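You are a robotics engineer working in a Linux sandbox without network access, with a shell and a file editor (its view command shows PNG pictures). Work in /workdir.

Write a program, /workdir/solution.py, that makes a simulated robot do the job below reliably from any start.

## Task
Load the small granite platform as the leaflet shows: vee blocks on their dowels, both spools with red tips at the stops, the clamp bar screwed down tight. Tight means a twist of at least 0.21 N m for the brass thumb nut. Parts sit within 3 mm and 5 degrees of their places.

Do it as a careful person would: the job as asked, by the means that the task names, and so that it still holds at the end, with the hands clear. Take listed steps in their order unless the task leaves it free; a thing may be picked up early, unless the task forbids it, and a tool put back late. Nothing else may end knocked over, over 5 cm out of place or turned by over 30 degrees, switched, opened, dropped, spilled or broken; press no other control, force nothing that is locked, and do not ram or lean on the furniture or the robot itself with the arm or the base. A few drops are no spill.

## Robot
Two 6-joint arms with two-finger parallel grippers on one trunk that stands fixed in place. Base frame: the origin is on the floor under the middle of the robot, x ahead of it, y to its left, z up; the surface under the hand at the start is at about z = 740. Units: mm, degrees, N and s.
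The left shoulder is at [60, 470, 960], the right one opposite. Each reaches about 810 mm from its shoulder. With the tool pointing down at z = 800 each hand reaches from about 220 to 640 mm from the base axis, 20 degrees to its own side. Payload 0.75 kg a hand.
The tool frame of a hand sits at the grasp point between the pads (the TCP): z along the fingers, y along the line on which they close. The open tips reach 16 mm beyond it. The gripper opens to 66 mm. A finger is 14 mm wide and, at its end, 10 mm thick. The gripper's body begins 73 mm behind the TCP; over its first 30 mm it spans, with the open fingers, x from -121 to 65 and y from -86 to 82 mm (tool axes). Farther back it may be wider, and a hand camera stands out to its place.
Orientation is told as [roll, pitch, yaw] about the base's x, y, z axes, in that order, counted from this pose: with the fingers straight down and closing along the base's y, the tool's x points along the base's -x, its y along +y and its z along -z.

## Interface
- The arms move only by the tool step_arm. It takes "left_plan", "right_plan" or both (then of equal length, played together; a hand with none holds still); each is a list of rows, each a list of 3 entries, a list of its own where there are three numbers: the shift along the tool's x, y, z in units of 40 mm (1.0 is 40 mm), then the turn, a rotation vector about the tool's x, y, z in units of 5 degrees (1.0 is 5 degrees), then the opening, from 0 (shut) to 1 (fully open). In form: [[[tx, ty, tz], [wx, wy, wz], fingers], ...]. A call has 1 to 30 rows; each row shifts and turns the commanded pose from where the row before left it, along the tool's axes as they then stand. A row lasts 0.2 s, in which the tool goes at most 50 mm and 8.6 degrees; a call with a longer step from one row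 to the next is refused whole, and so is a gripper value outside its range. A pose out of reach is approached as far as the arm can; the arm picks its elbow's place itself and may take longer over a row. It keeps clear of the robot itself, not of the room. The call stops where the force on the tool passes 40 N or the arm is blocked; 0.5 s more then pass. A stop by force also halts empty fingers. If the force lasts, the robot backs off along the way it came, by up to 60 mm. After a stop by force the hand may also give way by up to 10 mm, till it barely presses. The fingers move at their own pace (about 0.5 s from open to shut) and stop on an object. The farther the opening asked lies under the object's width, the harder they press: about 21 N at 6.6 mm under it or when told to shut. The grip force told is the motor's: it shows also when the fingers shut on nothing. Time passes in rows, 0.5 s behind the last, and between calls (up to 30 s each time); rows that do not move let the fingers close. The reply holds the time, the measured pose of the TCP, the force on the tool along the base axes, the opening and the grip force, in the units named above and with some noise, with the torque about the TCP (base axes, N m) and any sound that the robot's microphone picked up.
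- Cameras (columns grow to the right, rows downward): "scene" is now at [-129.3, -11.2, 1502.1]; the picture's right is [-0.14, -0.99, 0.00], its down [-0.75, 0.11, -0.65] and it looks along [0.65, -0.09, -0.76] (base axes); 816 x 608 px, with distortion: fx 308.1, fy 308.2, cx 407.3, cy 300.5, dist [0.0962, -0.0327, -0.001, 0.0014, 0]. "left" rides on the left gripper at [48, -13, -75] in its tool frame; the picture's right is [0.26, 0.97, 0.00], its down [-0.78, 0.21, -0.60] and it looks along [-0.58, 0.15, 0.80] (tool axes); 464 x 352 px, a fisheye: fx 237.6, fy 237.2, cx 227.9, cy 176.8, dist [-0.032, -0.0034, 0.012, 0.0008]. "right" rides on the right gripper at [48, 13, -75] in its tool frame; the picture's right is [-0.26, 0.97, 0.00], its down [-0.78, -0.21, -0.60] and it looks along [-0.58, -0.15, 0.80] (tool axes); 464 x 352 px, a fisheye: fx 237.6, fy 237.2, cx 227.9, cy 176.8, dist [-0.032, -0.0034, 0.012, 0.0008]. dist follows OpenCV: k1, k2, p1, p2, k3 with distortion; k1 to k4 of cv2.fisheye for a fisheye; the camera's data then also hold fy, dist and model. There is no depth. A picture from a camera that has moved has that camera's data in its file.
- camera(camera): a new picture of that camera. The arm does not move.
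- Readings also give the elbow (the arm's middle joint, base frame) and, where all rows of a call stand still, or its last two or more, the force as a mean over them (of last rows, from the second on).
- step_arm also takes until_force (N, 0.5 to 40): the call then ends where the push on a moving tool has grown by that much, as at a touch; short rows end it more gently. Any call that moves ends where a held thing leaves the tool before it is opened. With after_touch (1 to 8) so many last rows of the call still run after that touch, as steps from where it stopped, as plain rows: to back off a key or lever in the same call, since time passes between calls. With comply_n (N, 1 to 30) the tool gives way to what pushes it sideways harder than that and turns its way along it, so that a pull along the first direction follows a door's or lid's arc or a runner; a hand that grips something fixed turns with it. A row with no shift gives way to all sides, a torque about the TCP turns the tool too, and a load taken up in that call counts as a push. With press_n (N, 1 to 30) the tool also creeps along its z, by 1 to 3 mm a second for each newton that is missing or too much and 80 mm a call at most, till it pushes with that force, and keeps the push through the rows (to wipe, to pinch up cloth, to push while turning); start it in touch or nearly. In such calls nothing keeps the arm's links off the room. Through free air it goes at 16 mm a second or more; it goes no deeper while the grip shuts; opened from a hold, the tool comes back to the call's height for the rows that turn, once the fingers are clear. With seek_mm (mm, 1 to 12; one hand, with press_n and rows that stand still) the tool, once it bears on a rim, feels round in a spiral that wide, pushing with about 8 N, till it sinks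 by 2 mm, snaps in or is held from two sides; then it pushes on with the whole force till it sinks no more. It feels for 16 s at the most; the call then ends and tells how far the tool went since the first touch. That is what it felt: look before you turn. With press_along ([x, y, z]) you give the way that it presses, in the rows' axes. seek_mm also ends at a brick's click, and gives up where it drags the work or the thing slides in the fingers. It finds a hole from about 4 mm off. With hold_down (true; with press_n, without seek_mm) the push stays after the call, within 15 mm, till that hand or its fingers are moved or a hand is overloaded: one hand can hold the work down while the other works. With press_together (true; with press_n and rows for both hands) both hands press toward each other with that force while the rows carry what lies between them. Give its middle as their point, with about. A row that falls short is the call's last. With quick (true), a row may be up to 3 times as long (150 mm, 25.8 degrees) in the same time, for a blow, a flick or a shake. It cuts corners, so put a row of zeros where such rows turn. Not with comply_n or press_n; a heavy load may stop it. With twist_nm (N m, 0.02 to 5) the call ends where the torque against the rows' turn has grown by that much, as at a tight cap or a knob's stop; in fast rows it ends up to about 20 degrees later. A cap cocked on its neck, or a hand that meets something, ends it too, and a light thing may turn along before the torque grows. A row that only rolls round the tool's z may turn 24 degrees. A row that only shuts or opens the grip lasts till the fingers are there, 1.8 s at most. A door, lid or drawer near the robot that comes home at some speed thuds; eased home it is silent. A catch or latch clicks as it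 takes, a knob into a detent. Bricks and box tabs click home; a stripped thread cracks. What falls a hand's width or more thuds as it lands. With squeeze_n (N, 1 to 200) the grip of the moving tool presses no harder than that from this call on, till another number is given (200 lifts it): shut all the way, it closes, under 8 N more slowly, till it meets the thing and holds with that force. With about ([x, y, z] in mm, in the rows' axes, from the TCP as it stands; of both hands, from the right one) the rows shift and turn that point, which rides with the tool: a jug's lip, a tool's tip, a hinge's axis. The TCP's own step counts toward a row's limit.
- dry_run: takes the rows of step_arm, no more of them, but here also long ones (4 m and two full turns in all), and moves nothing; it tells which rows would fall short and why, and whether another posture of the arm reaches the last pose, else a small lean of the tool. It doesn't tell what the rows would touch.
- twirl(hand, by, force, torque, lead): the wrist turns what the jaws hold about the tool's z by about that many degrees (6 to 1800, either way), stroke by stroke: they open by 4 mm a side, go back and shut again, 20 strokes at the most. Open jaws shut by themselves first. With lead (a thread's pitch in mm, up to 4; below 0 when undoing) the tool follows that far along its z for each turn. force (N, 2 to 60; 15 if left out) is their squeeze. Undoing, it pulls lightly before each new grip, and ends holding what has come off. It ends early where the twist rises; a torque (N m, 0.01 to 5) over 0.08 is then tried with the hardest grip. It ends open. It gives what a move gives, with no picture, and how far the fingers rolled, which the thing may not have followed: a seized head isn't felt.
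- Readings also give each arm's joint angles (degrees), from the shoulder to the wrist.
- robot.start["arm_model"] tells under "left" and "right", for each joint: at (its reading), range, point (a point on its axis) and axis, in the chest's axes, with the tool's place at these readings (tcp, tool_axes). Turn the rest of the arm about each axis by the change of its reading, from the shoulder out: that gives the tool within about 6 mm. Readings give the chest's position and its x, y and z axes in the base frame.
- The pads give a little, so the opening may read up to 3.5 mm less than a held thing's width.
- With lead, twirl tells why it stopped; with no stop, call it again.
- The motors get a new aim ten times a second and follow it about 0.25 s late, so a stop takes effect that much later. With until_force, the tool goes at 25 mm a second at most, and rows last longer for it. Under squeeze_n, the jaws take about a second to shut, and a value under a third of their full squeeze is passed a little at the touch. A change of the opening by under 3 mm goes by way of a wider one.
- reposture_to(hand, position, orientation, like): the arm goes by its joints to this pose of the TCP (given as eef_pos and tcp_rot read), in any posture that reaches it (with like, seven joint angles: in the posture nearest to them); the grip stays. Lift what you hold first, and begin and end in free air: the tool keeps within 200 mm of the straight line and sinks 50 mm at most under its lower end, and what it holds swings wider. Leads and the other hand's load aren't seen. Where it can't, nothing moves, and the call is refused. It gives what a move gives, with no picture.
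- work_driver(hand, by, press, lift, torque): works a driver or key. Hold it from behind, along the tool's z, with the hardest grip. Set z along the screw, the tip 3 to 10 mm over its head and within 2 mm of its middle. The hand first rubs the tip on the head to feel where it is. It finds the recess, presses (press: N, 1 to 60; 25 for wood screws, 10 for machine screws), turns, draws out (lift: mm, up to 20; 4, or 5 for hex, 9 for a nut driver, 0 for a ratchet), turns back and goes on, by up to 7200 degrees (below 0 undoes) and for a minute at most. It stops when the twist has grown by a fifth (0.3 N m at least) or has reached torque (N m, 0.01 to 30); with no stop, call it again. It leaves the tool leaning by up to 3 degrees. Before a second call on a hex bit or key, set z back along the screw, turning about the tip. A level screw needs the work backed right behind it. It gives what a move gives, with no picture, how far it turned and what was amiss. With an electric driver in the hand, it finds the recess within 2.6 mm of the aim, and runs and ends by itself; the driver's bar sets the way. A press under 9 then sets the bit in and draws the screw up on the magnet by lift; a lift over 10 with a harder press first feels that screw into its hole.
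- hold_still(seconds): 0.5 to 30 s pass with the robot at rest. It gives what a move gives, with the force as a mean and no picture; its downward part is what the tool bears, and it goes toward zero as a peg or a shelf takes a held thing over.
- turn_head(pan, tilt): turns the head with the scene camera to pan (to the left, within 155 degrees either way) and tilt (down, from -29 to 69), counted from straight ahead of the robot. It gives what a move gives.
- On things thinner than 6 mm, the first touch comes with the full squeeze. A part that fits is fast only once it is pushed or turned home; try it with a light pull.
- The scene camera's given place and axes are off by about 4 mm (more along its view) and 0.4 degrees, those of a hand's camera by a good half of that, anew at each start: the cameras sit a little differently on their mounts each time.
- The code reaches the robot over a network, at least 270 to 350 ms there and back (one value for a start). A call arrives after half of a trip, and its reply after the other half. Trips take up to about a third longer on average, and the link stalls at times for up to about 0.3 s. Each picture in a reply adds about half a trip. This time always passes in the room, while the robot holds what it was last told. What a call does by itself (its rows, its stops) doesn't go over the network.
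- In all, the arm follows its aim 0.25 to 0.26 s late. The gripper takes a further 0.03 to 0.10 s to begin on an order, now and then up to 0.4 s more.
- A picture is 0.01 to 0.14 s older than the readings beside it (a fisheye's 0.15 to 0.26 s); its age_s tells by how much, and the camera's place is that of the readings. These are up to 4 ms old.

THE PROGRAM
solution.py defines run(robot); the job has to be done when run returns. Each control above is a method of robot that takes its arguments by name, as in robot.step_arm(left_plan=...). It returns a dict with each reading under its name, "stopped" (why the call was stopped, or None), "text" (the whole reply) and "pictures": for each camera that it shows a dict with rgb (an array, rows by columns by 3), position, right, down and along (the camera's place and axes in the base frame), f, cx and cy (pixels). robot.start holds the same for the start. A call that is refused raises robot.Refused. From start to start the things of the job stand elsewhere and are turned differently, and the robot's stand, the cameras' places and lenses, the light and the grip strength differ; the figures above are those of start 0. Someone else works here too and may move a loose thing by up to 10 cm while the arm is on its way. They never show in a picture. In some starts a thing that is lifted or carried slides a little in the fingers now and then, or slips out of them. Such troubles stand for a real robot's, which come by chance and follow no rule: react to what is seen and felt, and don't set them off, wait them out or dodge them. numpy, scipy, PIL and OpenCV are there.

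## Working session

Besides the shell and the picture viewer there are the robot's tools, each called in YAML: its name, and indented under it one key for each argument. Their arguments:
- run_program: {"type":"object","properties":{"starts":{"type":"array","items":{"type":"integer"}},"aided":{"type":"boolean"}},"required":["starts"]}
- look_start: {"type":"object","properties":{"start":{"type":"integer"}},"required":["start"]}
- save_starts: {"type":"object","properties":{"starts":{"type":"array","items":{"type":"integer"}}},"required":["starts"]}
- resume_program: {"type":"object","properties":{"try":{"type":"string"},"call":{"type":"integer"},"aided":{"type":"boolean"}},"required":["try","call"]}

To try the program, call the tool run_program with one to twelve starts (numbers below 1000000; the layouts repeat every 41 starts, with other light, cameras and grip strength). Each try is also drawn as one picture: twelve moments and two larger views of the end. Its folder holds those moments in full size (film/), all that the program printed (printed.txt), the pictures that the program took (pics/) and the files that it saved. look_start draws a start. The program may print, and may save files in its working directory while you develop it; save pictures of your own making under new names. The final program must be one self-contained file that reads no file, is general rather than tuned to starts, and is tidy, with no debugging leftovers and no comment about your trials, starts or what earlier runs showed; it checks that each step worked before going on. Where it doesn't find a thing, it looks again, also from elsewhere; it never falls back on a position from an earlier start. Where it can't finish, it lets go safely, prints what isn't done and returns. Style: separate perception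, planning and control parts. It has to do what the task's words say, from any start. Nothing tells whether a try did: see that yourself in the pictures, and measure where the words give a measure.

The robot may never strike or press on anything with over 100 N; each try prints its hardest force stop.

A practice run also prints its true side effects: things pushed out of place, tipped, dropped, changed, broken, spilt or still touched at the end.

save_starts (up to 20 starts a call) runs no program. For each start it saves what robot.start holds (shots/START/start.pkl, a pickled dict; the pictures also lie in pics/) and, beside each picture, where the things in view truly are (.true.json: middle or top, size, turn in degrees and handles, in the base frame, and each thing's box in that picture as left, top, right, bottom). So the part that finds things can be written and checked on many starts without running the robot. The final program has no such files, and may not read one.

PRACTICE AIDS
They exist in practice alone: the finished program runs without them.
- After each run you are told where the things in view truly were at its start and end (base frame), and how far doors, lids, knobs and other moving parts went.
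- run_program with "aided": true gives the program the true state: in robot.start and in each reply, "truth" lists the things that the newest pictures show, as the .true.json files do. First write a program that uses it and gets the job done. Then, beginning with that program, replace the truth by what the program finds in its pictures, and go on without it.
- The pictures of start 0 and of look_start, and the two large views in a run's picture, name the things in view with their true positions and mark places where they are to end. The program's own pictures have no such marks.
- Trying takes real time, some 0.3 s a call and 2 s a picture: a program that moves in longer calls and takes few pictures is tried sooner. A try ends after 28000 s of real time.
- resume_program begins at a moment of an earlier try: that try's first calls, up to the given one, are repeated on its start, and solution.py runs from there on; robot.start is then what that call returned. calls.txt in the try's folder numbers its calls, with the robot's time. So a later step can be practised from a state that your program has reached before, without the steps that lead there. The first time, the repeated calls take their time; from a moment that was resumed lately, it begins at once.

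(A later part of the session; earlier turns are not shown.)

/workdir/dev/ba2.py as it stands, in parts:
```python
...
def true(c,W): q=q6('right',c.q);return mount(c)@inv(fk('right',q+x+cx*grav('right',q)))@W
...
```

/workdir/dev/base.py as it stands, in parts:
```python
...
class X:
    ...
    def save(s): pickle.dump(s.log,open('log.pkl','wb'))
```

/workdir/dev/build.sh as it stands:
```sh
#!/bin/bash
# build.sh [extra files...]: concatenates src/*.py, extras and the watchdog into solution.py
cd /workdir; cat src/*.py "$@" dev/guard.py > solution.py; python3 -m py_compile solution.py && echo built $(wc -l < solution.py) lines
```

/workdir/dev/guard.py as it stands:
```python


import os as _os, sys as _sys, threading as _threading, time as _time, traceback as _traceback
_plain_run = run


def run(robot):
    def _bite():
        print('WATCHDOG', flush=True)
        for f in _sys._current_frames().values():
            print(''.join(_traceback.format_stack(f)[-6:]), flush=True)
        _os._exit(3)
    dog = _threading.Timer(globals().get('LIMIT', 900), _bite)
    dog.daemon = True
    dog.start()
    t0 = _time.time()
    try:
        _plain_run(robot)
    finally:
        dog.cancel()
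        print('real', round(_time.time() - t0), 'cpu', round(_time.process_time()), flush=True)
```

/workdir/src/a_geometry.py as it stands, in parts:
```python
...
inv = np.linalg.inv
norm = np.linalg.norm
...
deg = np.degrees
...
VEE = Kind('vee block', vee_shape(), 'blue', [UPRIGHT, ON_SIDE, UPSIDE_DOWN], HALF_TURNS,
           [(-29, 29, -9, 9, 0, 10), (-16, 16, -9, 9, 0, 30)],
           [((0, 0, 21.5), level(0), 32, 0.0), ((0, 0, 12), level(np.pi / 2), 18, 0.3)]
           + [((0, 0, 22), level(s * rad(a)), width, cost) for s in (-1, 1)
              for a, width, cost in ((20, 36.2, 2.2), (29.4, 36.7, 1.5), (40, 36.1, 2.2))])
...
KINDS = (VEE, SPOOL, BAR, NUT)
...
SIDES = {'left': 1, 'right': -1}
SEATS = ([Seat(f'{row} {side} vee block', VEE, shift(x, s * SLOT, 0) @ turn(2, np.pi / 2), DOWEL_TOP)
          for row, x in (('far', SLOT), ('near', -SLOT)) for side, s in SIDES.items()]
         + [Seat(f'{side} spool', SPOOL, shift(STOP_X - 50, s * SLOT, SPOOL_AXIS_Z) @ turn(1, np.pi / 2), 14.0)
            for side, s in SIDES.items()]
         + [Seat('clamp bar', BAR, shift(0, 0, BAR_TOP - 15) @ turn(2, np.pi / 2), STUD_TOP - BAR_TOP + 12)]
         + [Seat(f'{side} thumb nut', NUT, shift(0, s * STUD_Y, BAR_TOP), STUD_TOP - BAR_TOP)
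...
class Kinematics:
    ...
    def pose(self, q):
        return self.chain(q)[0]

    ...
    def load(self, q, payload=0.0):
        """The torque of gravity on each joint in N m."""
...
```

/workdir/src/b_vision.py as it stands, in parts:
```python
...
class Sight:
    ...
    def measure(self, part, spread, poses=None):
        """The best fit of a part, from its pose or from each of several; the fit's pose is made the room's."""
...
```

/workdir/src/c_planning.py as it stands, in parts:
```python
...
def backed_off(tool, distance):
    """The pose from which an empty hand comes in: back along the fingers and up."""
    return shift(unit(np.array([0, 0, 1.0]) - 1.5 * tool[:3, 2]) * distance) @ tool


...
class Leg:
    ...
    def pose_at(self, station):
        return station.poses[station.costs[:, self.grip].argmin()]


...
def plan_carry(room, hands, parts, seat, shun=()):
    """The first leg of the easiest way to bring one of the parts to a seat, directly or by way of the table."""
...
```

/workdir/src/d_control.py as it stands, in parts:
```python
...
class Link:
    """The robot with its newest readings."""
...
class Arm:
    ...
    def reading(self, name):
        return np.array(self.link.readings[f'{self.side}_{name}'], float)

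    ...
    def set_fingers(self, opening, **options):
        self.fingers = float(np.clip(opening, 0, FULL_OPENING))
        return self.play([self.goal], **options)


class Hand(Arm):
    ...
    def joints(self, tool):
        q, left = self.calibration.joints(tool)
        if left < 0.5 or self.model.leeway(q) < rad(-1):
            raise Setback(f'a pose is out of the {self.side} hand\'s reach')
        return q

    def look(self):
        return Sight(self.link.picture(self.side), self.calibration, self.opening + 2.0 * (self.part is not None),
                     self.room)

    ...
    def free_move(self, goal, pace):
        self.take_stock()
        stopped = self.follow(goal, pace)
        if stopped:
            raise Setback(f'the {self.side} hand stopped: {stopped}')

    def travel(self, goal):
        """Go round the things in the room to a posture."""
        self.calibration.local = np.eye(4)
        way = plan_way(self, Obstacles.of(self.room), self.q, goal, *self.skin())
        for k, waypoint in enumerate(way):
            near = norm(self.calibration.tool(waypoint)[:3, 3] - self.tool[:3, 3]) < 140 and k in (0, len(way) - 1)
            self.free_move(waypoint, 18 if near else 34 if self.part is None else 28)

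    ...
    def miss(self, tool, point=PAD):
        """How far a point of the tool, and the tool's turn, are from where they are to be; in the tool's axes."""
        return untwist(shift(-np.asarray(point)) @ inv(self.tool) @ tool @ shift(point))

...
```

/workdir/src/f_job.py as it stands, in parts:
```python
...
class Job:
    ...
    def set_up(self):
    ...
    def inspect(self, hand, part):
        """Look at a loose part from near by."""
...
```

```bash
cd /workdir; cat src/d_control.py src/e_skills.py src/f_job.py dev/x2.py dev/lib.py dev/mont.py
```

```text
# ======================================================================================
# Control
# ======================================================================================

def note(*words):
    """Development trace."""


class Link:
    """The robot with its newest readings."""

    def __init__(self, robot):
        self.robot, self.readings = robot, dict(robot.start)

    def call(self, name, **arguments):
        try:
            reply = getattr(self.robot, name)(**arguments)
        except self.robot.Refused as refusal:
            raise Setback(f'{name} was refused: {refusal}') from None
        self.readings.update(reply)
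        return reply

    def picture(self, camera):
        return Picture(self.call('camera', camera=camera)['pictures'][camera])


class Arm:
    """Moves one arm along joint paths and makes up for the sag and friction of its joints."""

    SAG = rad([0, 0.1, 0, 0, 0, 0])     # for each N m of load

    def __init__(self, link, side):
        self.link, self.side, self.model = link, side, Kinematics(side)
        self.goal = self.q              # where the motors' aim takes the joints if nothing is in the way
        self.slack = np.zeros(6)        # how far the aim is ahead of that, within the joints' friction
        self.fingers = FULL_OPENING

    def reading(self, name):
        return np.array(self.link.readings[f'{self.side}_{name}'], float)

    @property
    def read_pose(self):
        rotation = Rotation.from_euler('xyz', self.reading('tcp_rot'), degrees=True).as_matrix()
        return frame(rotation * [-1, 1, -1], self.reading('eef_pos'))

    @property
    def q(self):
        return self.model.solve(self.read_pose)[0]

    @property
    def opening(self):
        return float(self.reading('opening'))

    def friction(self, q):
        """How far an aim has to be ahead before the joint slides."""
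        return rad([0.15, 0.42, 0.2, 0.15, 0.25, 0.15] + np.abs(self.model.load(q)) * [0, 0.075, 0, 0, 0, 0])

    def aim(self):
        return self.model.pose(self.goal + self.slack - self.SAG * self.model.load(self.goal))

    def take_stock(self):
        """In free air: take the joints' readings for the place that the aim has brought them to."""
        q = self.q
        band = self.friction(q)
        self.goal, self.slack = q, np.clip(self.slack + self.goal - q, -band, band)

    def play(self, goals, keenness=8.0, **options):
        """One row for each joint goal; tells why the robot stopped, if it did."""
        poses = [self.aim()]
        for goal in goals:
            band = self.friction(goal)
            self.goal, self.slack = goal, np.clip(self.slack + np.clip(keenness * (goal - self.goal), -2 * band, 2 * band),
                                                  -band, band)
            poses.append(self.aim())
        steps = []
        for a, b in zip(poses, poses[1:]):
            step = untwist(inv(a) @ b)
            count = int(max(norm(step[:3]) / 47, deg(norm(step[3:])) / 8.2)) + 1
            ways = [a] + [a @ twist(step * k / count) for k in range(1, count + 1)]
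            steps += [untwist(inv(c) @ d) for c, d in zip(ways, ways[1:])]
        rows = [[(s[:3] / 40).tolist(), (deg(s[3:]) / 5).tolist(), float(self.fingers / FULL_OPENING)] for s in steps]
        for k in range(0, len(rows), 30):
            stopped = self.link.call('step_arm', **{self.side + '_plan': rows[k:k + 30]}, **options)['stopped']
            if stopped:
                note('stopped:', stopped)
                self.goal = self.q
                return stopped
        return None

    def follow(self, goal, pace, **options):
        """Go straight, in the joints, to a goal at about `pace` mm a row."""
        start = self.goal
        ways = [self.model.pose(start + (goal - start) * s) for s in np.linspace(0, 1, 7)]
        steps = np.array([untwist(inv(a) @ b) for a, b in zip(ways, ways[1:])])
        size = 6 * max(norm(steps[:, :3], axis=1).max(), 250 * norm(steps[:, 3:], axis=1).max())
        count = int(max(size, 200 * np.abs(goal - start).max()) / pace) + 1
        return self.play([start + (goal - start) * k / count for k in range(1, count + 1)], **options)

    def set_fingers(self, opening, **options):
        self.fingers = float(np.clip(opening, 0, FULL_OPENING))
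        return self.play([self.goal], **options)


class Hand(Arm):
    """An arm with its camera, moving to true poses in the room."""

    def __init__(self, link, side):
        super().__init__(link, side)
        self.home = self.model.solve(tool_pose([320, 270 * SIDES[side], 1000]))[0]
        self.parking = self.model.solve(tool_pose([290, 430 * SIDES[side], 1010]))[0]
        self.room = self.calibration = None
        self.part = self.held = None    # the part between the fingers and its pose in the tool's frame

    @property
    def tool(self):
        return self.calibration.tool(self.q)

    def joints(self, tool):
        q, left = self.calibration.joints(tool)
        if left < 0.5 or self.model.leeway(q) < rad(-1):
            raise Setback(f'a pose is out of the {self.side} hand\'s reach')
        return q

    def look(self):
        return Sight(self.link.picture(self.side), self.calibration, self.opening + 2.0 * (self.part is not None),
                     self.room)

    def skin(self):
        points, margins = hand_skin(self.side, max(self.opening, self.fingers))
        if self.part is None:
            return points, margins
        load = carry(self.held, part_skin(self.part.kind))
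        return np.r_[points, load], np.r_[margins, np.full(len(load), 2.0)]

    def free_move(self, goal, pace):
        self.take_stock()
        stopped = self.follow(goal, pace)
        if stopped:
            raise Setback(f'the {self.side} hand stopped: {stopped}')

    def travel(self, goal):
        """Go round the things in the room to a posture."""
        self.calibration.local = np.eye(4)
        way = plan_way(self, Obstacles.of(self.room), self.q, goal, *self.skin())
        for k, waypoint in enumerate(way):
            near = norm(self.calibration.tool(waypoint)[:3, 3] - self.tool[:3, 3]) < 140 and k in (0, len(way) - 1)
            self.free_move(waypoint, 18 if near else 34 if self.part is None else 28)

    def park(self):
        if np.abs(self.q - self.parking).max() > rad(4):
            self.travel(self.parking)

    def miss(self, tool, point=PAD):
        """How far a point of the tool, and the tool's turn, are from where they are to be; in the tool's axes."""
        return untwist(shift(-np.asarray(point)) @ inv(self.tool) @ tool @ shift(point))

    def settle(self, tool, tolerance, point=PAD):
        """Come to rest at a pose in free air."""
        scale = np.r_[[1 / tolerance] * 3, [1 / rad(0.55 * tolerance)] * 3]
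        for _ in range(6):
            miss = self.miss(tool, point) * scale
            if norm(miss[:3]) < 1 and norm(miss[3:]) < 1.3:
                return
            if norm(miss[:3]) * tolerance > 6 or norm(miss[3:]) * tolerance > 6:
                self.free_move(self.joints(tool), 10)
                continue
            self.take_stock()
            slope = self.model.jacobian(self.goal)
            slope[:3] += np.cross(slope[3:].T, point).T
            slope *= scale[:, None]
            change = np.linalg.solve(slope.T @ slope + np.eye(6) / rad(2.5) ** 2, slope.T @ miss)
            if self.play([self.goal + change], keenness=25):
                raise Setback(f'the {self.side} hand met something')

    def glide(self, tools, **options):
        """Pass through poses, one a row, going on from the last aim whatever the tool touches."""
        return self.play([self.joints(tool) for tool in tools], **options)


def get_ready(hand):
    """Park an empty hand and find how its camera sits on it."""
    first = Picture(hand.link.robot.start['pictures'][hand.side])
    told = inv(first.pose) @ hand.read_pose
    hand.free_move(hand.parking, 34)
    mounts = [find_mount(picture, picture.pose @ told, hand.opening) for picture in (first, hand.link.picture(hand.side))]
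    mounts = [mount for mount in mounts if mount is not None] or [told]
    hand.calibration = Calibration(hand.model, told, np.mean(mounts, axis=0))


def look_at(hand, point, distance, heading=None, tilt=0.0):
    """Take a picture of a point; None if there is no place to see it from."""
    tool = plan_view(hand, Obstacles.of(hand.room), point, distance, heading, tilt)
    if tool is None:
        return None
    hand.fingers = FULL_OPENING
    hand.travel(hand.joints(tool))
    return hand.look()


def calibrate(hand):
    middle = hand.room.platform[:3, 3]
    outward = np.arctan2(*(middle - hand.model.shoulder)[1::-1])
    for distance, swing, tilt in ((270, -35, 30), (260, 40, 40), (230, 0, 10)):
        sight = look_at(hand, middle, distance, outward + rad(swing), rad(tilt))
        found = sight is not None and sight.locate_hand()
        note('calibrate', hand.side, found, deg(hand.calibration.errors[:6]), hand.calibration.errors[6:12])
    if not hand.calibration.views:
        raise Setback(f'the {hand.side} hand does not see the platform')


def width_fits(hand, width):
    return width - 5.5 < hand.opening < width + 3


def pick(hand, leg):
    """Grip a part and lift it."""
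    part, kind, width = leg.part, leg.part.kind, leg.part.kind.widths[leg.grip]
    planned = leg.pose_at(leg.start)
    twin = inv(part.pose) @ planned
    grip = twin @ kind.grips[leg.grip]
    hand.travel(hand.joints(backed_off(part.pose @ grip, 45)))
    hand.set_fingers(width + 2 * leg.start.gap)
    for distance, spread in ((10, [4, 4, 3, 1, 1, 4]), (0, [2, 2, 2, 0.7, 0.7, 2])):
        fit = hand.look().measure(part, spread)
        moved = untwist(inv(part.pose) @ fit.pose)
        note('pick', kind.name, distance, 'share', round(fit.share, 2), fit.count, moved[:3], deg(moved[3:]), fit.doubt[:3])
        if fit.share < 0.55 or fit.count < 20:
            raise Setback(f'the {kind.name} is not where it was')
        part.pose = fit.pose
        hand.settle(backed_off(part.pose @ grip, distance), 1.5 if distance else 1.0)
    hand.held = inv(hand.tool) @ part.pose @ twin
    hand.held = shift(0, -carry(hand.held @ kind.grips[leg.grip], PAD)[1], 0) @ hand.held
    hand.set_fingers(0)
    note('gripped', hand.opening, 'of', width, hand.reading('grasp_force'))
    if not width_fits(hand, width):
        raise Setback(f'the grip on the {kind.name} is not as planned')
    hand.part = part
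    hand.room.loose.remove(part)
    hand.free_move(hand.joints(shift(0, 0, leg.start.rise) @ hand.tool), 6)
    check_hold(hand, True)


def check_hold(hand, searching=False):
    """See how the part sits in the fingers; gives the picture."""
    sight = hand.look()
    held = sight.measure_held(hand.part.kind, hand.held, True) if hand.opening > 8 else None
    if held is None:
        raise Setback(f'the {hand.part.kind.name} is not in the fingers')
    moved = untwist(shift(-PAD) @ held @ inv(hand.held) @ shift(PAD))
    note('  held', hand.opening, 'moved', moved[:3], deg(moved[3:]), 'F', hand.reading('ft_force'))
    hand.held = held
    return sight


def locate_held(hand, lasting):
    """The held part's pose in the room, measured against the platform."""
    sight = check_hold(hand)
    if not sight.locate_hand(lasting):
        note('  platform not seen')
    return sight.tool @ hand.held


def let_go(hand, opening):
    """Open the fingers, draw back, and put the part on the list of loose ones."""
    part = hand.part
    part.pose, hand.part = hand.tool @ hand.held, None
    hand.room.loose.append(part)
    hand.set_fingers(opening)
    tool = hand.tool
    hand.glide([backed_off(tool, d) for d in (2, 5, 10, 18, 30, 45)])
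    return part


def lay_down(hand, leg):
    """Set the held part on the table."""
    pose = leg.pose_at(leg.end)
    hand.travel(hand.joints(shift(0, 0, 22) @ pose @ inv(hand.held)))
    check_hold(hand)
    tool = pose @ inv(hand.held)
    hand.settle(shift(0, 0, 7) @ tool, 1.5)
    for z in np.arange(4, -12, -3):
        before = hand.tool[2, 3]
        hand.glide([shift(0, 0, z) @ tool])
        note('  lower', z, round(hand.tool[2, 3] - tool[2, 3], 1), hand.reading('ft_force'))
        if before - hand.tool[2, 3] < 1.0 and z < 2:
            break
    return let_go(hand, leg.part.kind.widths[leg.grip] + 2 * leg.end.gap)


def line_up(hand, pose, height, tolerance):
    """Bring the held part to `height` above a pose, by sight."""
    aim = shift(0, 0, height) @ pose
    for _ in range(4):
        hand.settle(aim @ inv(hand.held), tolerance, hand.held[:3, 3])
        off = untwist(shift(-aim[:3, 3]) @ locate_held(hand, True) @ inv(aim) @ shift(aim[:3, 3]))
        note('  line up', height, off[:3], deg(off[3:]))
        if norm(off[:2]) < 1.5 * tolerance and abs(off[2]) < 2.5 * tolerance and deg(norm(off[3:])) < 1.5 * tolerance:
            break


# ======================================================================================
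# The job
# ======================================================================================

class Job:
    def __init__(self, robot):
        self.link = Link(robot)
        self.hands = [Hand(self.link, side) for side in SIDES]
        self.room = None

    def set_up(self):
        for hand in self.hands:
            get_ready(hand)
        picture = self.link.picture('scene')
        platform = find_platform(picture)
        if platform is None:
            raise Setback('the platform is not in sight')
        self.room = Room(platform, find_leaflet(picture, platform))
        self.survey(picture)
        for hand in self.hands:
            hand.room = self.room
            calibrate(hand)
            hand.park()

    def survey(self, picture):
        room = self.room
        pallet = find_pallet(picture, room.platform)
        room.pallet, room.loose = room.pallet if pallet is None else pallet, []
        others = room.bodies(picture.pose)
        room.loose = [part for kind in KINDS for part in find_parts(picture, picture.pose, room, kind, others)]
        note('survey', [(p.kind.name, p.middle.round().tolist(), round(p.pose[2, 2])) for p in room.loose])

    def inspect(self, hand, part):
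        """Look at a loose part from near by."""
        sight = look_at(hand, part.middle, 190)
        self.room.loose.remove(part)
        others = sight.covers + self.room.bodies(sight.camera)
        found = find_parts(sight.picture, sight.camera, self.room, part.kind, others, part.middle)
        found = min(found, key=lambda p: norm(p.middle - part.middle))
        fit = sight.measure(found, [3, 3, 1, 0.5, 0.5, 4], [found.pose] + found.lookalikes)
        note('inspect', round(fit.share, 2), fit.count, found.middle - part.middle, fit.pose[2])
        found.pose = fit.pose
        self.room.loose.append(found)
        return found

    def fetch(self, seat):
        """Pick up a part for a seat, by way of the table if need be; gives the leg that ends at the seat."""
        parts = [part for part in self.room.loose if part.kind is seat.kind]
        for _ in range(3):
            leg = plan_carry(self.room, self.hands, parts, seat)
            hand = leg.hand
            self.use(hand)
            part = self.inspect(hand, leg.part)
            leg = plan_carry(self.room, self.hands, [part], seat)
            hand = leg.hand
            self.use(hand)
            note('leg', seat.name, hand.side, leg.grip // 72, leg.grip % 72 * 5, leg.seat is not None, round(leg.total, 1))
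            pick(hand, leg)
            if leg.seat:
                return leg
            parts = [lay_down(hand, leg)]

    def use(self, hand):
        for other in self.hands:
            if other is not hand:
                other.park()

LIMIT=900
def run(robot):
    job=Job(robot);job.set_up()
    for seat in SEATS[:4]:
        leg=job.fetch(seat);hand=leg.hand;pose=leg.pose_at(leg.end)
        hand.travel(hand.joints(shift(0,0,seat.rise+18)@pose@inv(hand.held)))
        locate_held(hand,True)
        line_up(hand,pose,seat.rise+3,0.8)
        tool=pose@inv(hand.held)
        def state(tag,see=True):
            r=hand.tool@hand.held
            o=untwist(shift(-pose[:3,3])@(locate_held(hand,False) if see else r)@inv(pose)@shift(pose[:3,3]))
            note(tag,'read',r[:3,3]-pose[:3,3],'seen',o[:3],deg(o[3:]),hand.reading('ft_force'));return o
        keep=hand.calibration.local
        def go(ts):
            hand.calibration.local=keep;hand.glide(ts)
        go([shift(0,0,z)@tool for z in (11,9,7,5,3)]);o=state('down3')
        if o[2]>6:
            for r in (1.2,2.4):
                go([turned_about(shift(r*np.cos(a),r*np.sin(a),3)@tool,turn(2,rad(r*np.sin(a*1.5))),pose[:3,3]) for a in np.linspace(0,4*np.pi,24)]+[shift(0,0,3)@tool]);o=state('wiggle')
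                if o[2]<6:break
        go([shift(0,0,z)@tool for z in (1,-1,-3,-5)]);o=state('down-5')
        hand.calibration.local=keep
        part=let_go(hand,seat.kind.widths[leg.grip]+7)
        s=hand.look();s.locate_hand();part.pose=pose;f=s.measure(part,[2,2,4,3,3,3]);o=untwist(inv(pose)@f.pose)
        note('placed',round(f.share,2),o[:3],deg(o[3:]))
        job.room.loose.remove(part);job.room.seated[seat]=part
    job.use(None)
import glob,json,pickle,time,sys,os
from PIL import Image
exec(''.join(open(f).read() for f in sorted(glob.glob('/workdir/src/*.py'))))
np.set_printoptions(precision=2,suppress=True,linewidth=220)
def loadpic(f):
    d=json.load(open(f[:-4]+'.json'));d['rgb']=np.array(Image.open(f).convert('RGB'));return Picture(d)
def draw(pic,bodies,scale=2,rot=True,img=None):
    im=cv2.resize(np.ascontiguousarray(pic.rgb),None,fx=scale,fy=scale,interpolation=cv2.INTER_CUBIC)
    for i,(sh,pose) in enumerate(bodies):
        pts,px,nr,a,b=outline(pic,sh,pose,bodies[:i]+bodies[i+1:],2.5)
        for p in px: cv2.circle(im,tuple(np.round((p+.5)*scale-.5).astype(int).tolist()),0 if scale<3 else 1,[(255,0,255),(0,255,0),(255,255,0),(0,255,255)][i%4],-1)
    return im[::-1,::-1].copy() if rot else im
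def sheet(ims,cols,out='/workdir/pics/m.png'):
    h=max(i.shape[0] for i in ims);w=max(i.shape[1] for i in ims)
    W=np.zeros((h*((len(ims)+cols-1)//cols),w*cols,3),np.uint8)
    for k,i in enumerate(ims): W[(k//cols)*h:(k//cols)*h+i.shape[0],(k%cols)*w:(k%cols)*w+i.shape[1]]=i
    Image.fromarray(W).save(out)
import sys
from PIL import Image, ImageDraw
def mont(files,out,cols=3,scale=1.4,rot=True):
    ims=[Image.open(f).convert('RGB') for f in files]
    if rot: ims=[i.rotate(180) for i in ims]
    w,h=int(ims[0].width*scale),int(ims[0].height*scale)
    W=Image.new('RGB',(w*cols,h*((len(ims)+cols-1)//cols)))
    for k,i in enumerate(ims):
        i=i.resize((w,h),Image.LANCZOS); ImageDraw.Draw(i).text((3,3),files[k].split('/')[-1],fill=(255,255,0))
        W.paste(i,((k%cols)*w,(k//cols)*h))
    W.save(out)
if __name__=='__main__':
    mont(sys.argv[4:],'/workdir/pics/m.png',int(sys.argv[1]),float(sys.argv[2]),sys.argv[3]=='1')
```

```bash
cd /workdir; ls runs runs/009_start18 runs/009_start18/pics runs/009_start18/film; cat runs/009_start18/printed.txt; cut -c1-260 runs/009_start18/calls.txt
```

```text
runs:
002_start1
003_start0
004_start0
005_start0
006_start0
007_start18
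008_start18
008_start6
009_start18

runs/009_start18:
calls.txt
film
film.png
pics
printed.txt
solution.py

runs/009_start18/film:
00_0s.png
01_7s.png
02_8s.png
03_15s.png
04_22s.png
05_31s.png
06_43s.png
07_49s.png
08_58s.png
09_67s.png
10_72s.png
11_75s.png

runs/009_start18/pics:
000_left.json
000_left.png
000_right.json
000_right.png
000_scene.json
000_scene.png
002_left.json
002_left.png
005_right.json
005_right.png
006_scene.json
006_scene.png
009_left.json
009_left.png
012_left.json
012_left.png
014_left.json
014_left.png
018_right.json
018_right.png
021_right.json
021_right.png
023_right.json
023_right.png
028_left.json
028_left.png
032_left.json
032_left.png
[5 6.7] survey [('vee block', [363.0, 430.0, 755.0], 1), ('vee block', [320.0, 216.0, 755.0], 1), ('vee block', [437.0, 296.0, 755.0], 1), ('vee block', [556.0, 230.0, 755.0], 1), ('spool', [335.0, 132.0, 803.0], 1), ('clamp bar', [349.0, -221.0, 748.0], 1), ('thumb nut', [338.0, -364.0, 749.0], 1), ('thumb nut', [465.0, -185.0, 749.0], 1)]
[7 14.4] calibrate left True [-0.9  0.5 -0.   1.9 -1.1  1.2] [-1.3 -0.4 -2.4  0.  -0.   0.1]
[9 21.8] calibrate left True [-0.7 -0.2  0.4  1.7 -0.9  1.3] [-0.  -2.6 -5.9 -0.1 -0.5  0.3]
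[11 26.3] calibrate left True [-0.7 -0.1  0.2  1.8 -0.9  1.3] [-0.4 -2.1 -5.9 -0.1 -0.5  0.4]
[14 35.5] calibrate right True [-1.7  0.3  0.1  3.  -0.1  3.1] [-2.3 -0.3 -1.4  0.1  0.   0. ]
[16 43.1] calibrate right True [-1.8  0.1  0.1  3.2  0.2  2.8] [-3.   0.8 -3.8 -0.1  0.2  0.2]
[18 48.0] calibrate right True [-1.8  0.   0.   3.2  0.2  2.9] [-2.9  0.3 -4.   0.   0.2  0.2]
[21 58.1] inspect 0.77 82 [2.8 0.3 0. ] [ -0.   -0.    1.  738.2]
[21 58.1] leg far left vee block left 3 340 True 1.8
[24 68.1] pick vee block 10 share 0.89 156 [ 1.   1.  -4.9] [0.1 0.4 0.6] [0.1 0.2 0.3]
[28 74.5] stopped: stopped in row 1 (left hand): the force on the tool passed its limit at 44 N (the readings are from after the stop); the commanded pose is now the measured one
real 73 cpu 14
Traceback (most recent call last):
  File "solution.py", line 1571, in run
    _plain_run(robot)
    ~~~~~~~~~~^^^^^^^
  File "solution.py", line 1530, in run
    leg=job.fetch(seat);hand=leg.hand;pose=leg.pose_at(leg.end)
  File "solution.py", line 1507, in fetch
    pick(hand, leg)
    ~~~~^^^^^^^^^^^
  File "solution.py", line 1379, in pick
    hand.settle(backed_off(part.pose @ grip, distance), 1.5 if distance else 1.0)
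    ~~~~~~~~~~~^^^^^^^^^^^^^^^^^^^^^^^^^^^^^^^^^^^^^^^^^^^^^^^^^^^^^^^^^^^^^^^^^^
  File "solution.py", line 1314, in settle
    self.free_move(self.joints(tool), 10)
    ~~~~~~~~~~~~~~^^^^^^^^^^^^^^^^^^^^^^^
  File "solution.py", line 1288, in free_move
    raise Setback(f'the {self.side} hand stopped: {stopped}')
<run_path>.Setback: the left hand stopped: stopped in row 1 (left hand): the force on the tool passed its limit at 44 N (the readings are from after the stop); the commanded pose is now the measured one
1 2.8 s step_arm
2 3.2 s camera
3 6.7 s step_arm
4 7.0 s camera
5 7.7 s camera
6 14.4 s step_arm
7 14.8 s camera
8 21.8 s step_arm
9 22.1 s camera
10 26.3 s step_arm
11 26.6 s camera
12 31.1 s step_arm
13 35.5 s step_arm
14 35.9 s camera
15 43.1 s step_arm
16 43.5 s camera
17 48.0 s step_arm
18 48.4 s camera
19 53.0 s step_arm
20 58.1 s step_arm
21 58.4 s camera
22 66.8 s step_arm
23 68.1 s step_arm
24 68.5 s camera
25 70.7 s step_arm
26 72.0 s step_arm
27 73.2 s step_arm
28 74.5 s step_arm
```

```bash
cd /workdir; python3 dev/mont.py 2 1.8 1 runs/009_start18/pics/028_left.png runs/009_start18/pics/032_left.png; cat runs/009_start18/pics/032_left.json; python3 -c "
import json
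for t in json.load(open('shots/18/pics/000_scene.true.json')): print(t)" | cut -c1-300
```

```text
{"position": [370.6, 282.3, 874.3], "right": [0.8884, -0.4479, -0.1005], "down": [-0.1652, -0.516, 0.8405], "along": [-0.4282, -0.7301, -0.5324], "f": 237.6, "cx": 227.9, "cy": 176.8, "fy": 237.2, "dist": [-0.032, -0.0034, 0.012, 0.0008], "model": "fisheye", "age_s": 0.188}time_s
things
```

View /workdir/pics/m.png

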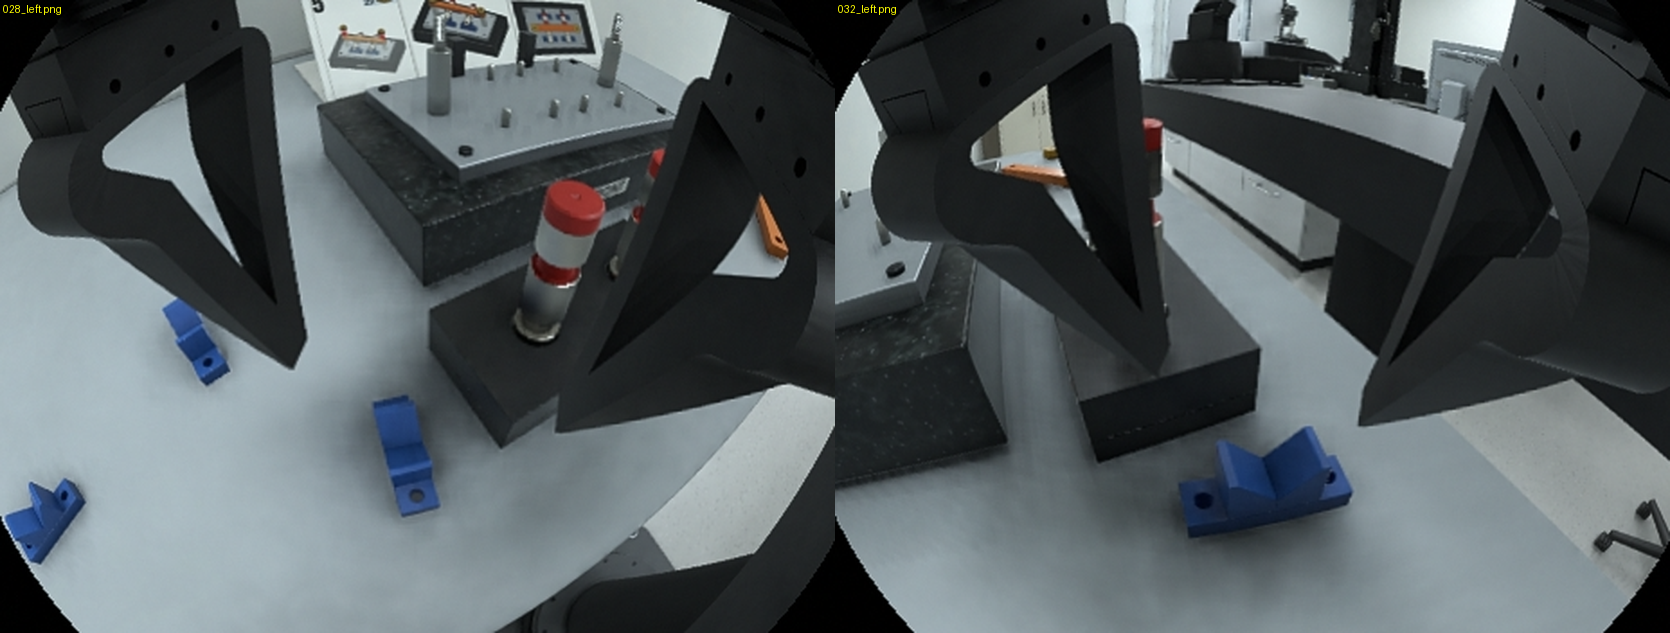

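View /workdir/runs/009_start18/film.png

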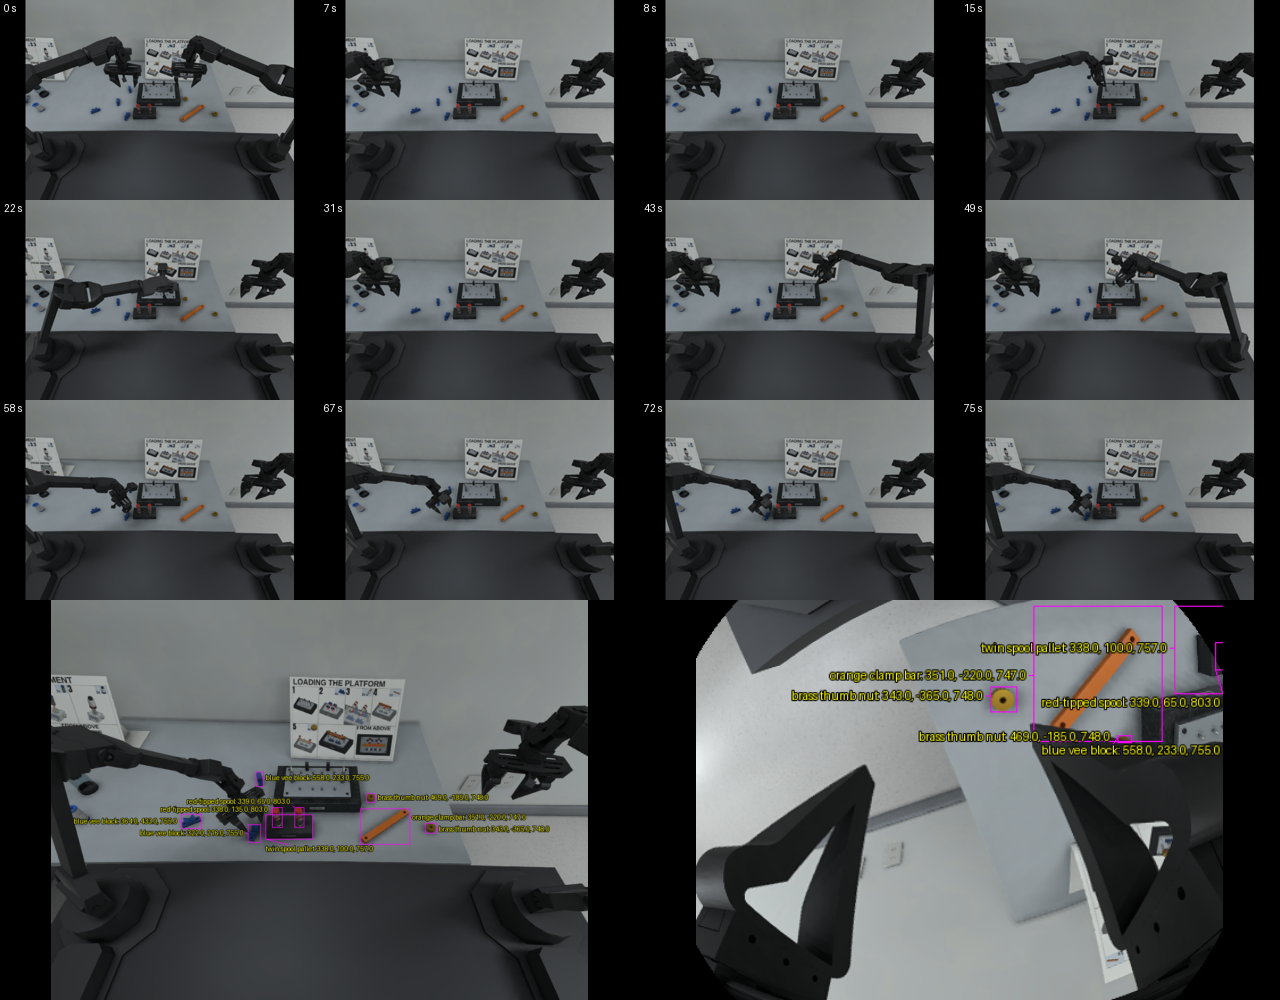

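View /workdir/pics/m.png

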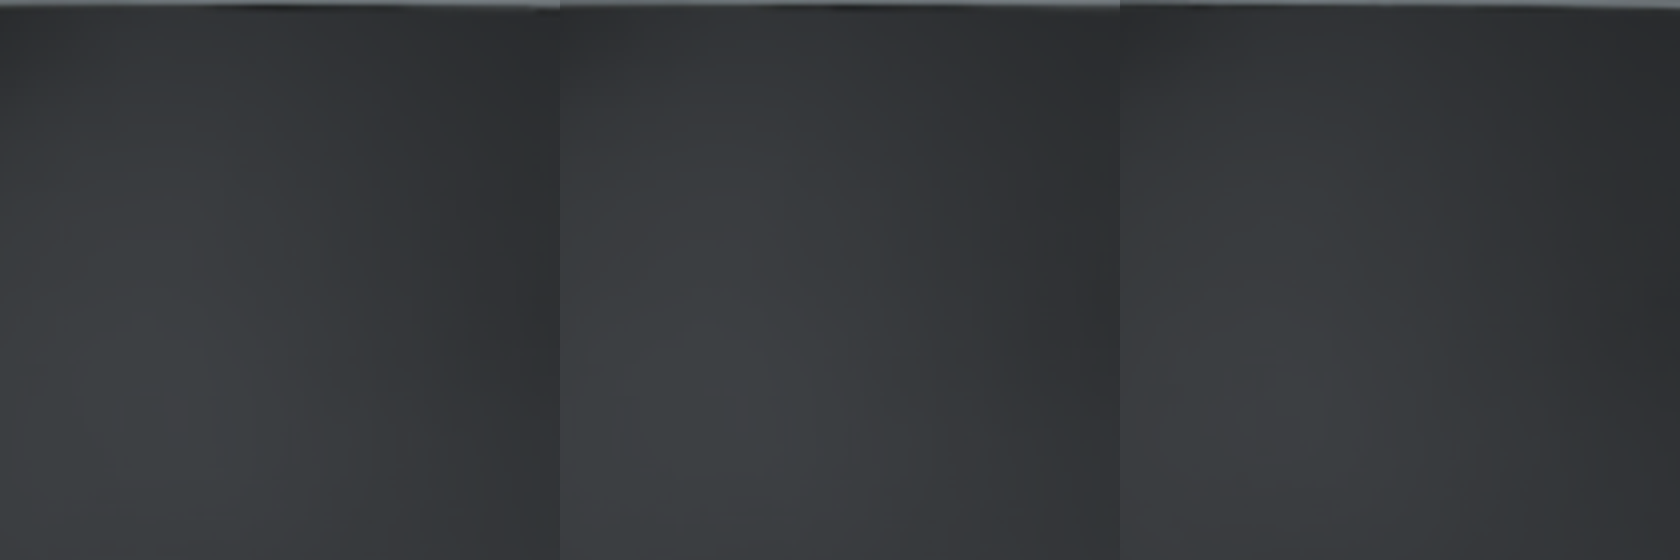

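```bash
cd /workdir; cat > dev/trace.py <<'EOF'

import pickle as _pickle, sys as _sys2, types as _types, io as _io
np.set_printoptions(precision=1,suppress=True,linewidth=220)
_L=[None,0,None]
_log=open('log.txt','w')
def note(*w):
    print('[%d %s]'%(_L[1],_L[0].readings.get('clock') if _L[0] else ''),*w,file=_log,flush=True)
def say(*w):
    note(*w);print('[%d %s]'%(_L[1],_L[0].readings.get('clock') if _L[0] else ''),*w,flush=True)
_call=Link.call
def _counted(self,name,**a):
    _L[0]=self;_L[1]+=1
    r=_call(self,name,**a)
    if name=='camera':
        Image.fromarray(np.asarray(r['pictures'][a['camera']]['rgb'])[...,:3]).save('c%04d_%s.jpg'%(_L[1],a['camera']),quality=92)
    else:
        for s in SIDES:
            if s+'_plan' in a or a.get('hand')==s:
                note('      .',name,s,len(a.get(s+'_plan',())),np.array(r[s+'_eef_pos']),'F',np.array(r[s+'_ft_force']),'T',np.array(r[s+'_ft_torque'])*10,'o',r[s+'_opening'],r[s+'_grasp_force'],r['stopped'] or '',r.get('sound') or '')
    return r
from PIL import Image
Link.call=_counted
def _shared():
    return list(KINDS)+list(SEATS)+[k.shape for k in KINDS]
def _module():
    m=_types.ModuleType(__name__);m.__dict__.update(globals());_sys2.modules[__name__]=m
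def checkpoint(state,tag=''):
    _module();link=_L[0];sh=_shared()
    class P(_pickle.Pickler):
        def persistent_id(s,o):
            if o is link.robot: return 'robot'
            for i,x in enumerate(sh):
                if o is x: return i
    pics=link.readings.pop('pictures',None)
    with open('ck_%d.pkl'%_L[1],'wb') as f: P(f).dump((link,state))
    note('CHECKPOINT',tag)
def restore(robot,run,call):
    _module();sh=_shared()
    class U(_pickle.Unpickler):
        def persistent_load(s,i): return robot if i=='robot' else sh[i]
    link,state=U(open('/workdir/runs/%s/ck_%d.pkl'%(run,call),'rb')).load()
    _L[0],_L[1]=link,call
    link.readings.update(robot.start)
    return state
EOF
cat > dev/x3.py <<'EOF'

LIMIT=400
def run(robot):
    job=Job(robot);job.set_up();checkpoint(job,'set up')
    seat=SEATS[0]
    parts=[p for p in job.room.loose if p.kind is VEE]
    leg=plan_carry(job.room,job.hands,parts,seat);hand=leg.hand
    part=job.inspect(hand,leg.part)
    leg=plan_carry(job.room,job.hands,[part],seat);hand=leg.hand
    say('leg',hand.side,leg.grip//72,leg.grip%72*5)
    kind=VEE;width=kind.widths[leg.grip]
    twin=inv(part.pose)@leg.pose_at(leg.start);grip=twin@kind.grips[leg.grip]
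    hand.travel(hand.joints(backed_off(part.pose@grip,45)));hand.set_fingers(width+13)
    checkpoint((job,leg),'pre')
    for d in (35,25,18,12,6,0):
        fit=hand.look().measure(part,[4,4,3,1,1,4]);part.pose=fit.pose
        say(d,round(fit.share,2),part.pose[:3,3],'tool in part',(inv(part.pose)@hand.tool)[:3,3],'miss',hand.miss(backed_off(part.pose@grip,d))[:3],hand.reading('ft_force'))
        hand.free_move(hand.joints(backed_off(part.pose@grip,d)),6)
        m=hand.miss(backed_off(part.pose@grip,d));say('   after',m[:3],deg(m[3:]),hand.reading('ft_force'))
        if norm(m[:3])>7: break
    hand.look()
EOF
dev/build.sh dev/trace.py dev/x3.py
```

```text
built 1601 lines
```

run_program:
  starts: [18]

```text
start 18: the program ran to its end; ended at 78 s after 36 calls; force stops 0; side effects: none; picture: runs/010_start18/film.png
truly, at the start (base frame, mm): blue vee block middle [364.0, 433.0, 755.0], turned 118.0 degrees; blue vee block middle [322.0, 217.0, 755.0], turned -14.0 degrees; blue vee block middle [558.0, 233.0, 755.0], turned -164.0 degrees; blue vee block middle [438.0, 298.0, 755.0], turned -169.0 degrees; red-tipped spool middle [338.0, 135.0, 803.0], turned -89.0 degrees; red-tipped spool middle [339.0, 65.0, 803.0], turned -89.0 degrees; orange clamp bar middle [351.0, -220.0, 747.0], turned 126.0 degrees; brass thumb nut middle [469.0, -185.0, 748.0], turned -55.0 degrees; brass thumb nut middle [343.0, -365.0, 748.0], turned -176.0 degrees; twin spool pallet middle [338.0, 100.0, 757.0], turned -89.0 degrees
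truly, at the end (base frame, mm): blue vee block middle [364.0, 433.0, 755.0], turned 118.0 degrees; blue vee block middle [322.0, 217.0, 755.0], turned -14.0 degrees; blue vee block middle [558.0, 233.0, 755.0], turned -164.0 degrees; red-tipped spool middle [338.0, 135.0, 803.0], turned -89.0 degrees; red-tipped spool middle [339.0, 65.0, 803.0], turned -89.0 degrees; orange clamp bar middle [351.0, -220.0, 747.0], turned 126.0 degrees; brass thumb nut middle [469.0, -185.0, 748.0], turned -55.0 degrees; brass thumb nut middle [343.0, -365.0, 748.0], turned -176.0 degrees; twin spool pallet middle [338.0, 100.0, 757.0], turned -89.0 degrees
[21 56.4] leg left 3 340
[24 65.8] 35 0.91 [322.1 215.2 733.7] tool in part [-7.6 -5.3 79.3] miss [ 3.8 -4.  14.1] [-5.8  3.7  1.6]
[25 67.9]    after [-0.8 -5.2  2.6] [ 0.7 -0.3  0.1] [ 2.1 -1.3  3.3]
[26 67.9] 25 0.86 [322.  215.2 733.5] tool in part [-9.  -5.2 67.2] miss [ 0.5 -5.4 12.7] [ 2.1 -1.3  3.3]
[27 70.1]    after [ 0.7 -0.6  0.1] [ 0.1  0.  -0.1] [ 3.4 -0.9  3.7]
[28 70.1] 18 0.84 [322.5 215.3 734.1] tool in part [-2.4 -3.3 54.7] miss [ 1.9 -0.4  6.3] [ 3.4 -0.9  3.7]
[29 72.1]    after [ 0.4 -0.2 -0.3] [-0.  -0.  -0.1] [ 1.9 -0.4  3.9]
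[30 72.1] 12 0.83 [322.6 215.5 734.5] tool in part [-1.9 -2.3 47.6] miss [ 1.4 -0.4  5.2] [ 1.9 -0.4  3.9]
[31 73.8]    after [ 0.4  0.2 -0.7] [-0.3 -0.  -0. ] [ 2.2 -0.1  4. ]
[32 73.8] 6 0.86 [322.5 215.5 734.5] tool in part [-1.  -1.8 41.7] miss [1.1 0.1 5.3] [ 2.2 -0.1  4. ]
[33 75.6]    after [ 0.6  0.7 -0.5] [-0.2  0.1 -0.2] [ 2.2 -0.7  3.8]
[34 75.6] 0 0.83 [322.6 215.4 734.7] tool in part [ 0.6 -0.8 36. ] miss [1.4 0.9 5.3] [ 2.2 -0.7  3.8]
[35 77.3]    after [-0.5  0.7 -1.3] [ 0.   0.1 -0.2] [-0.6  1.   3.1]
real 96 cpu 13
```

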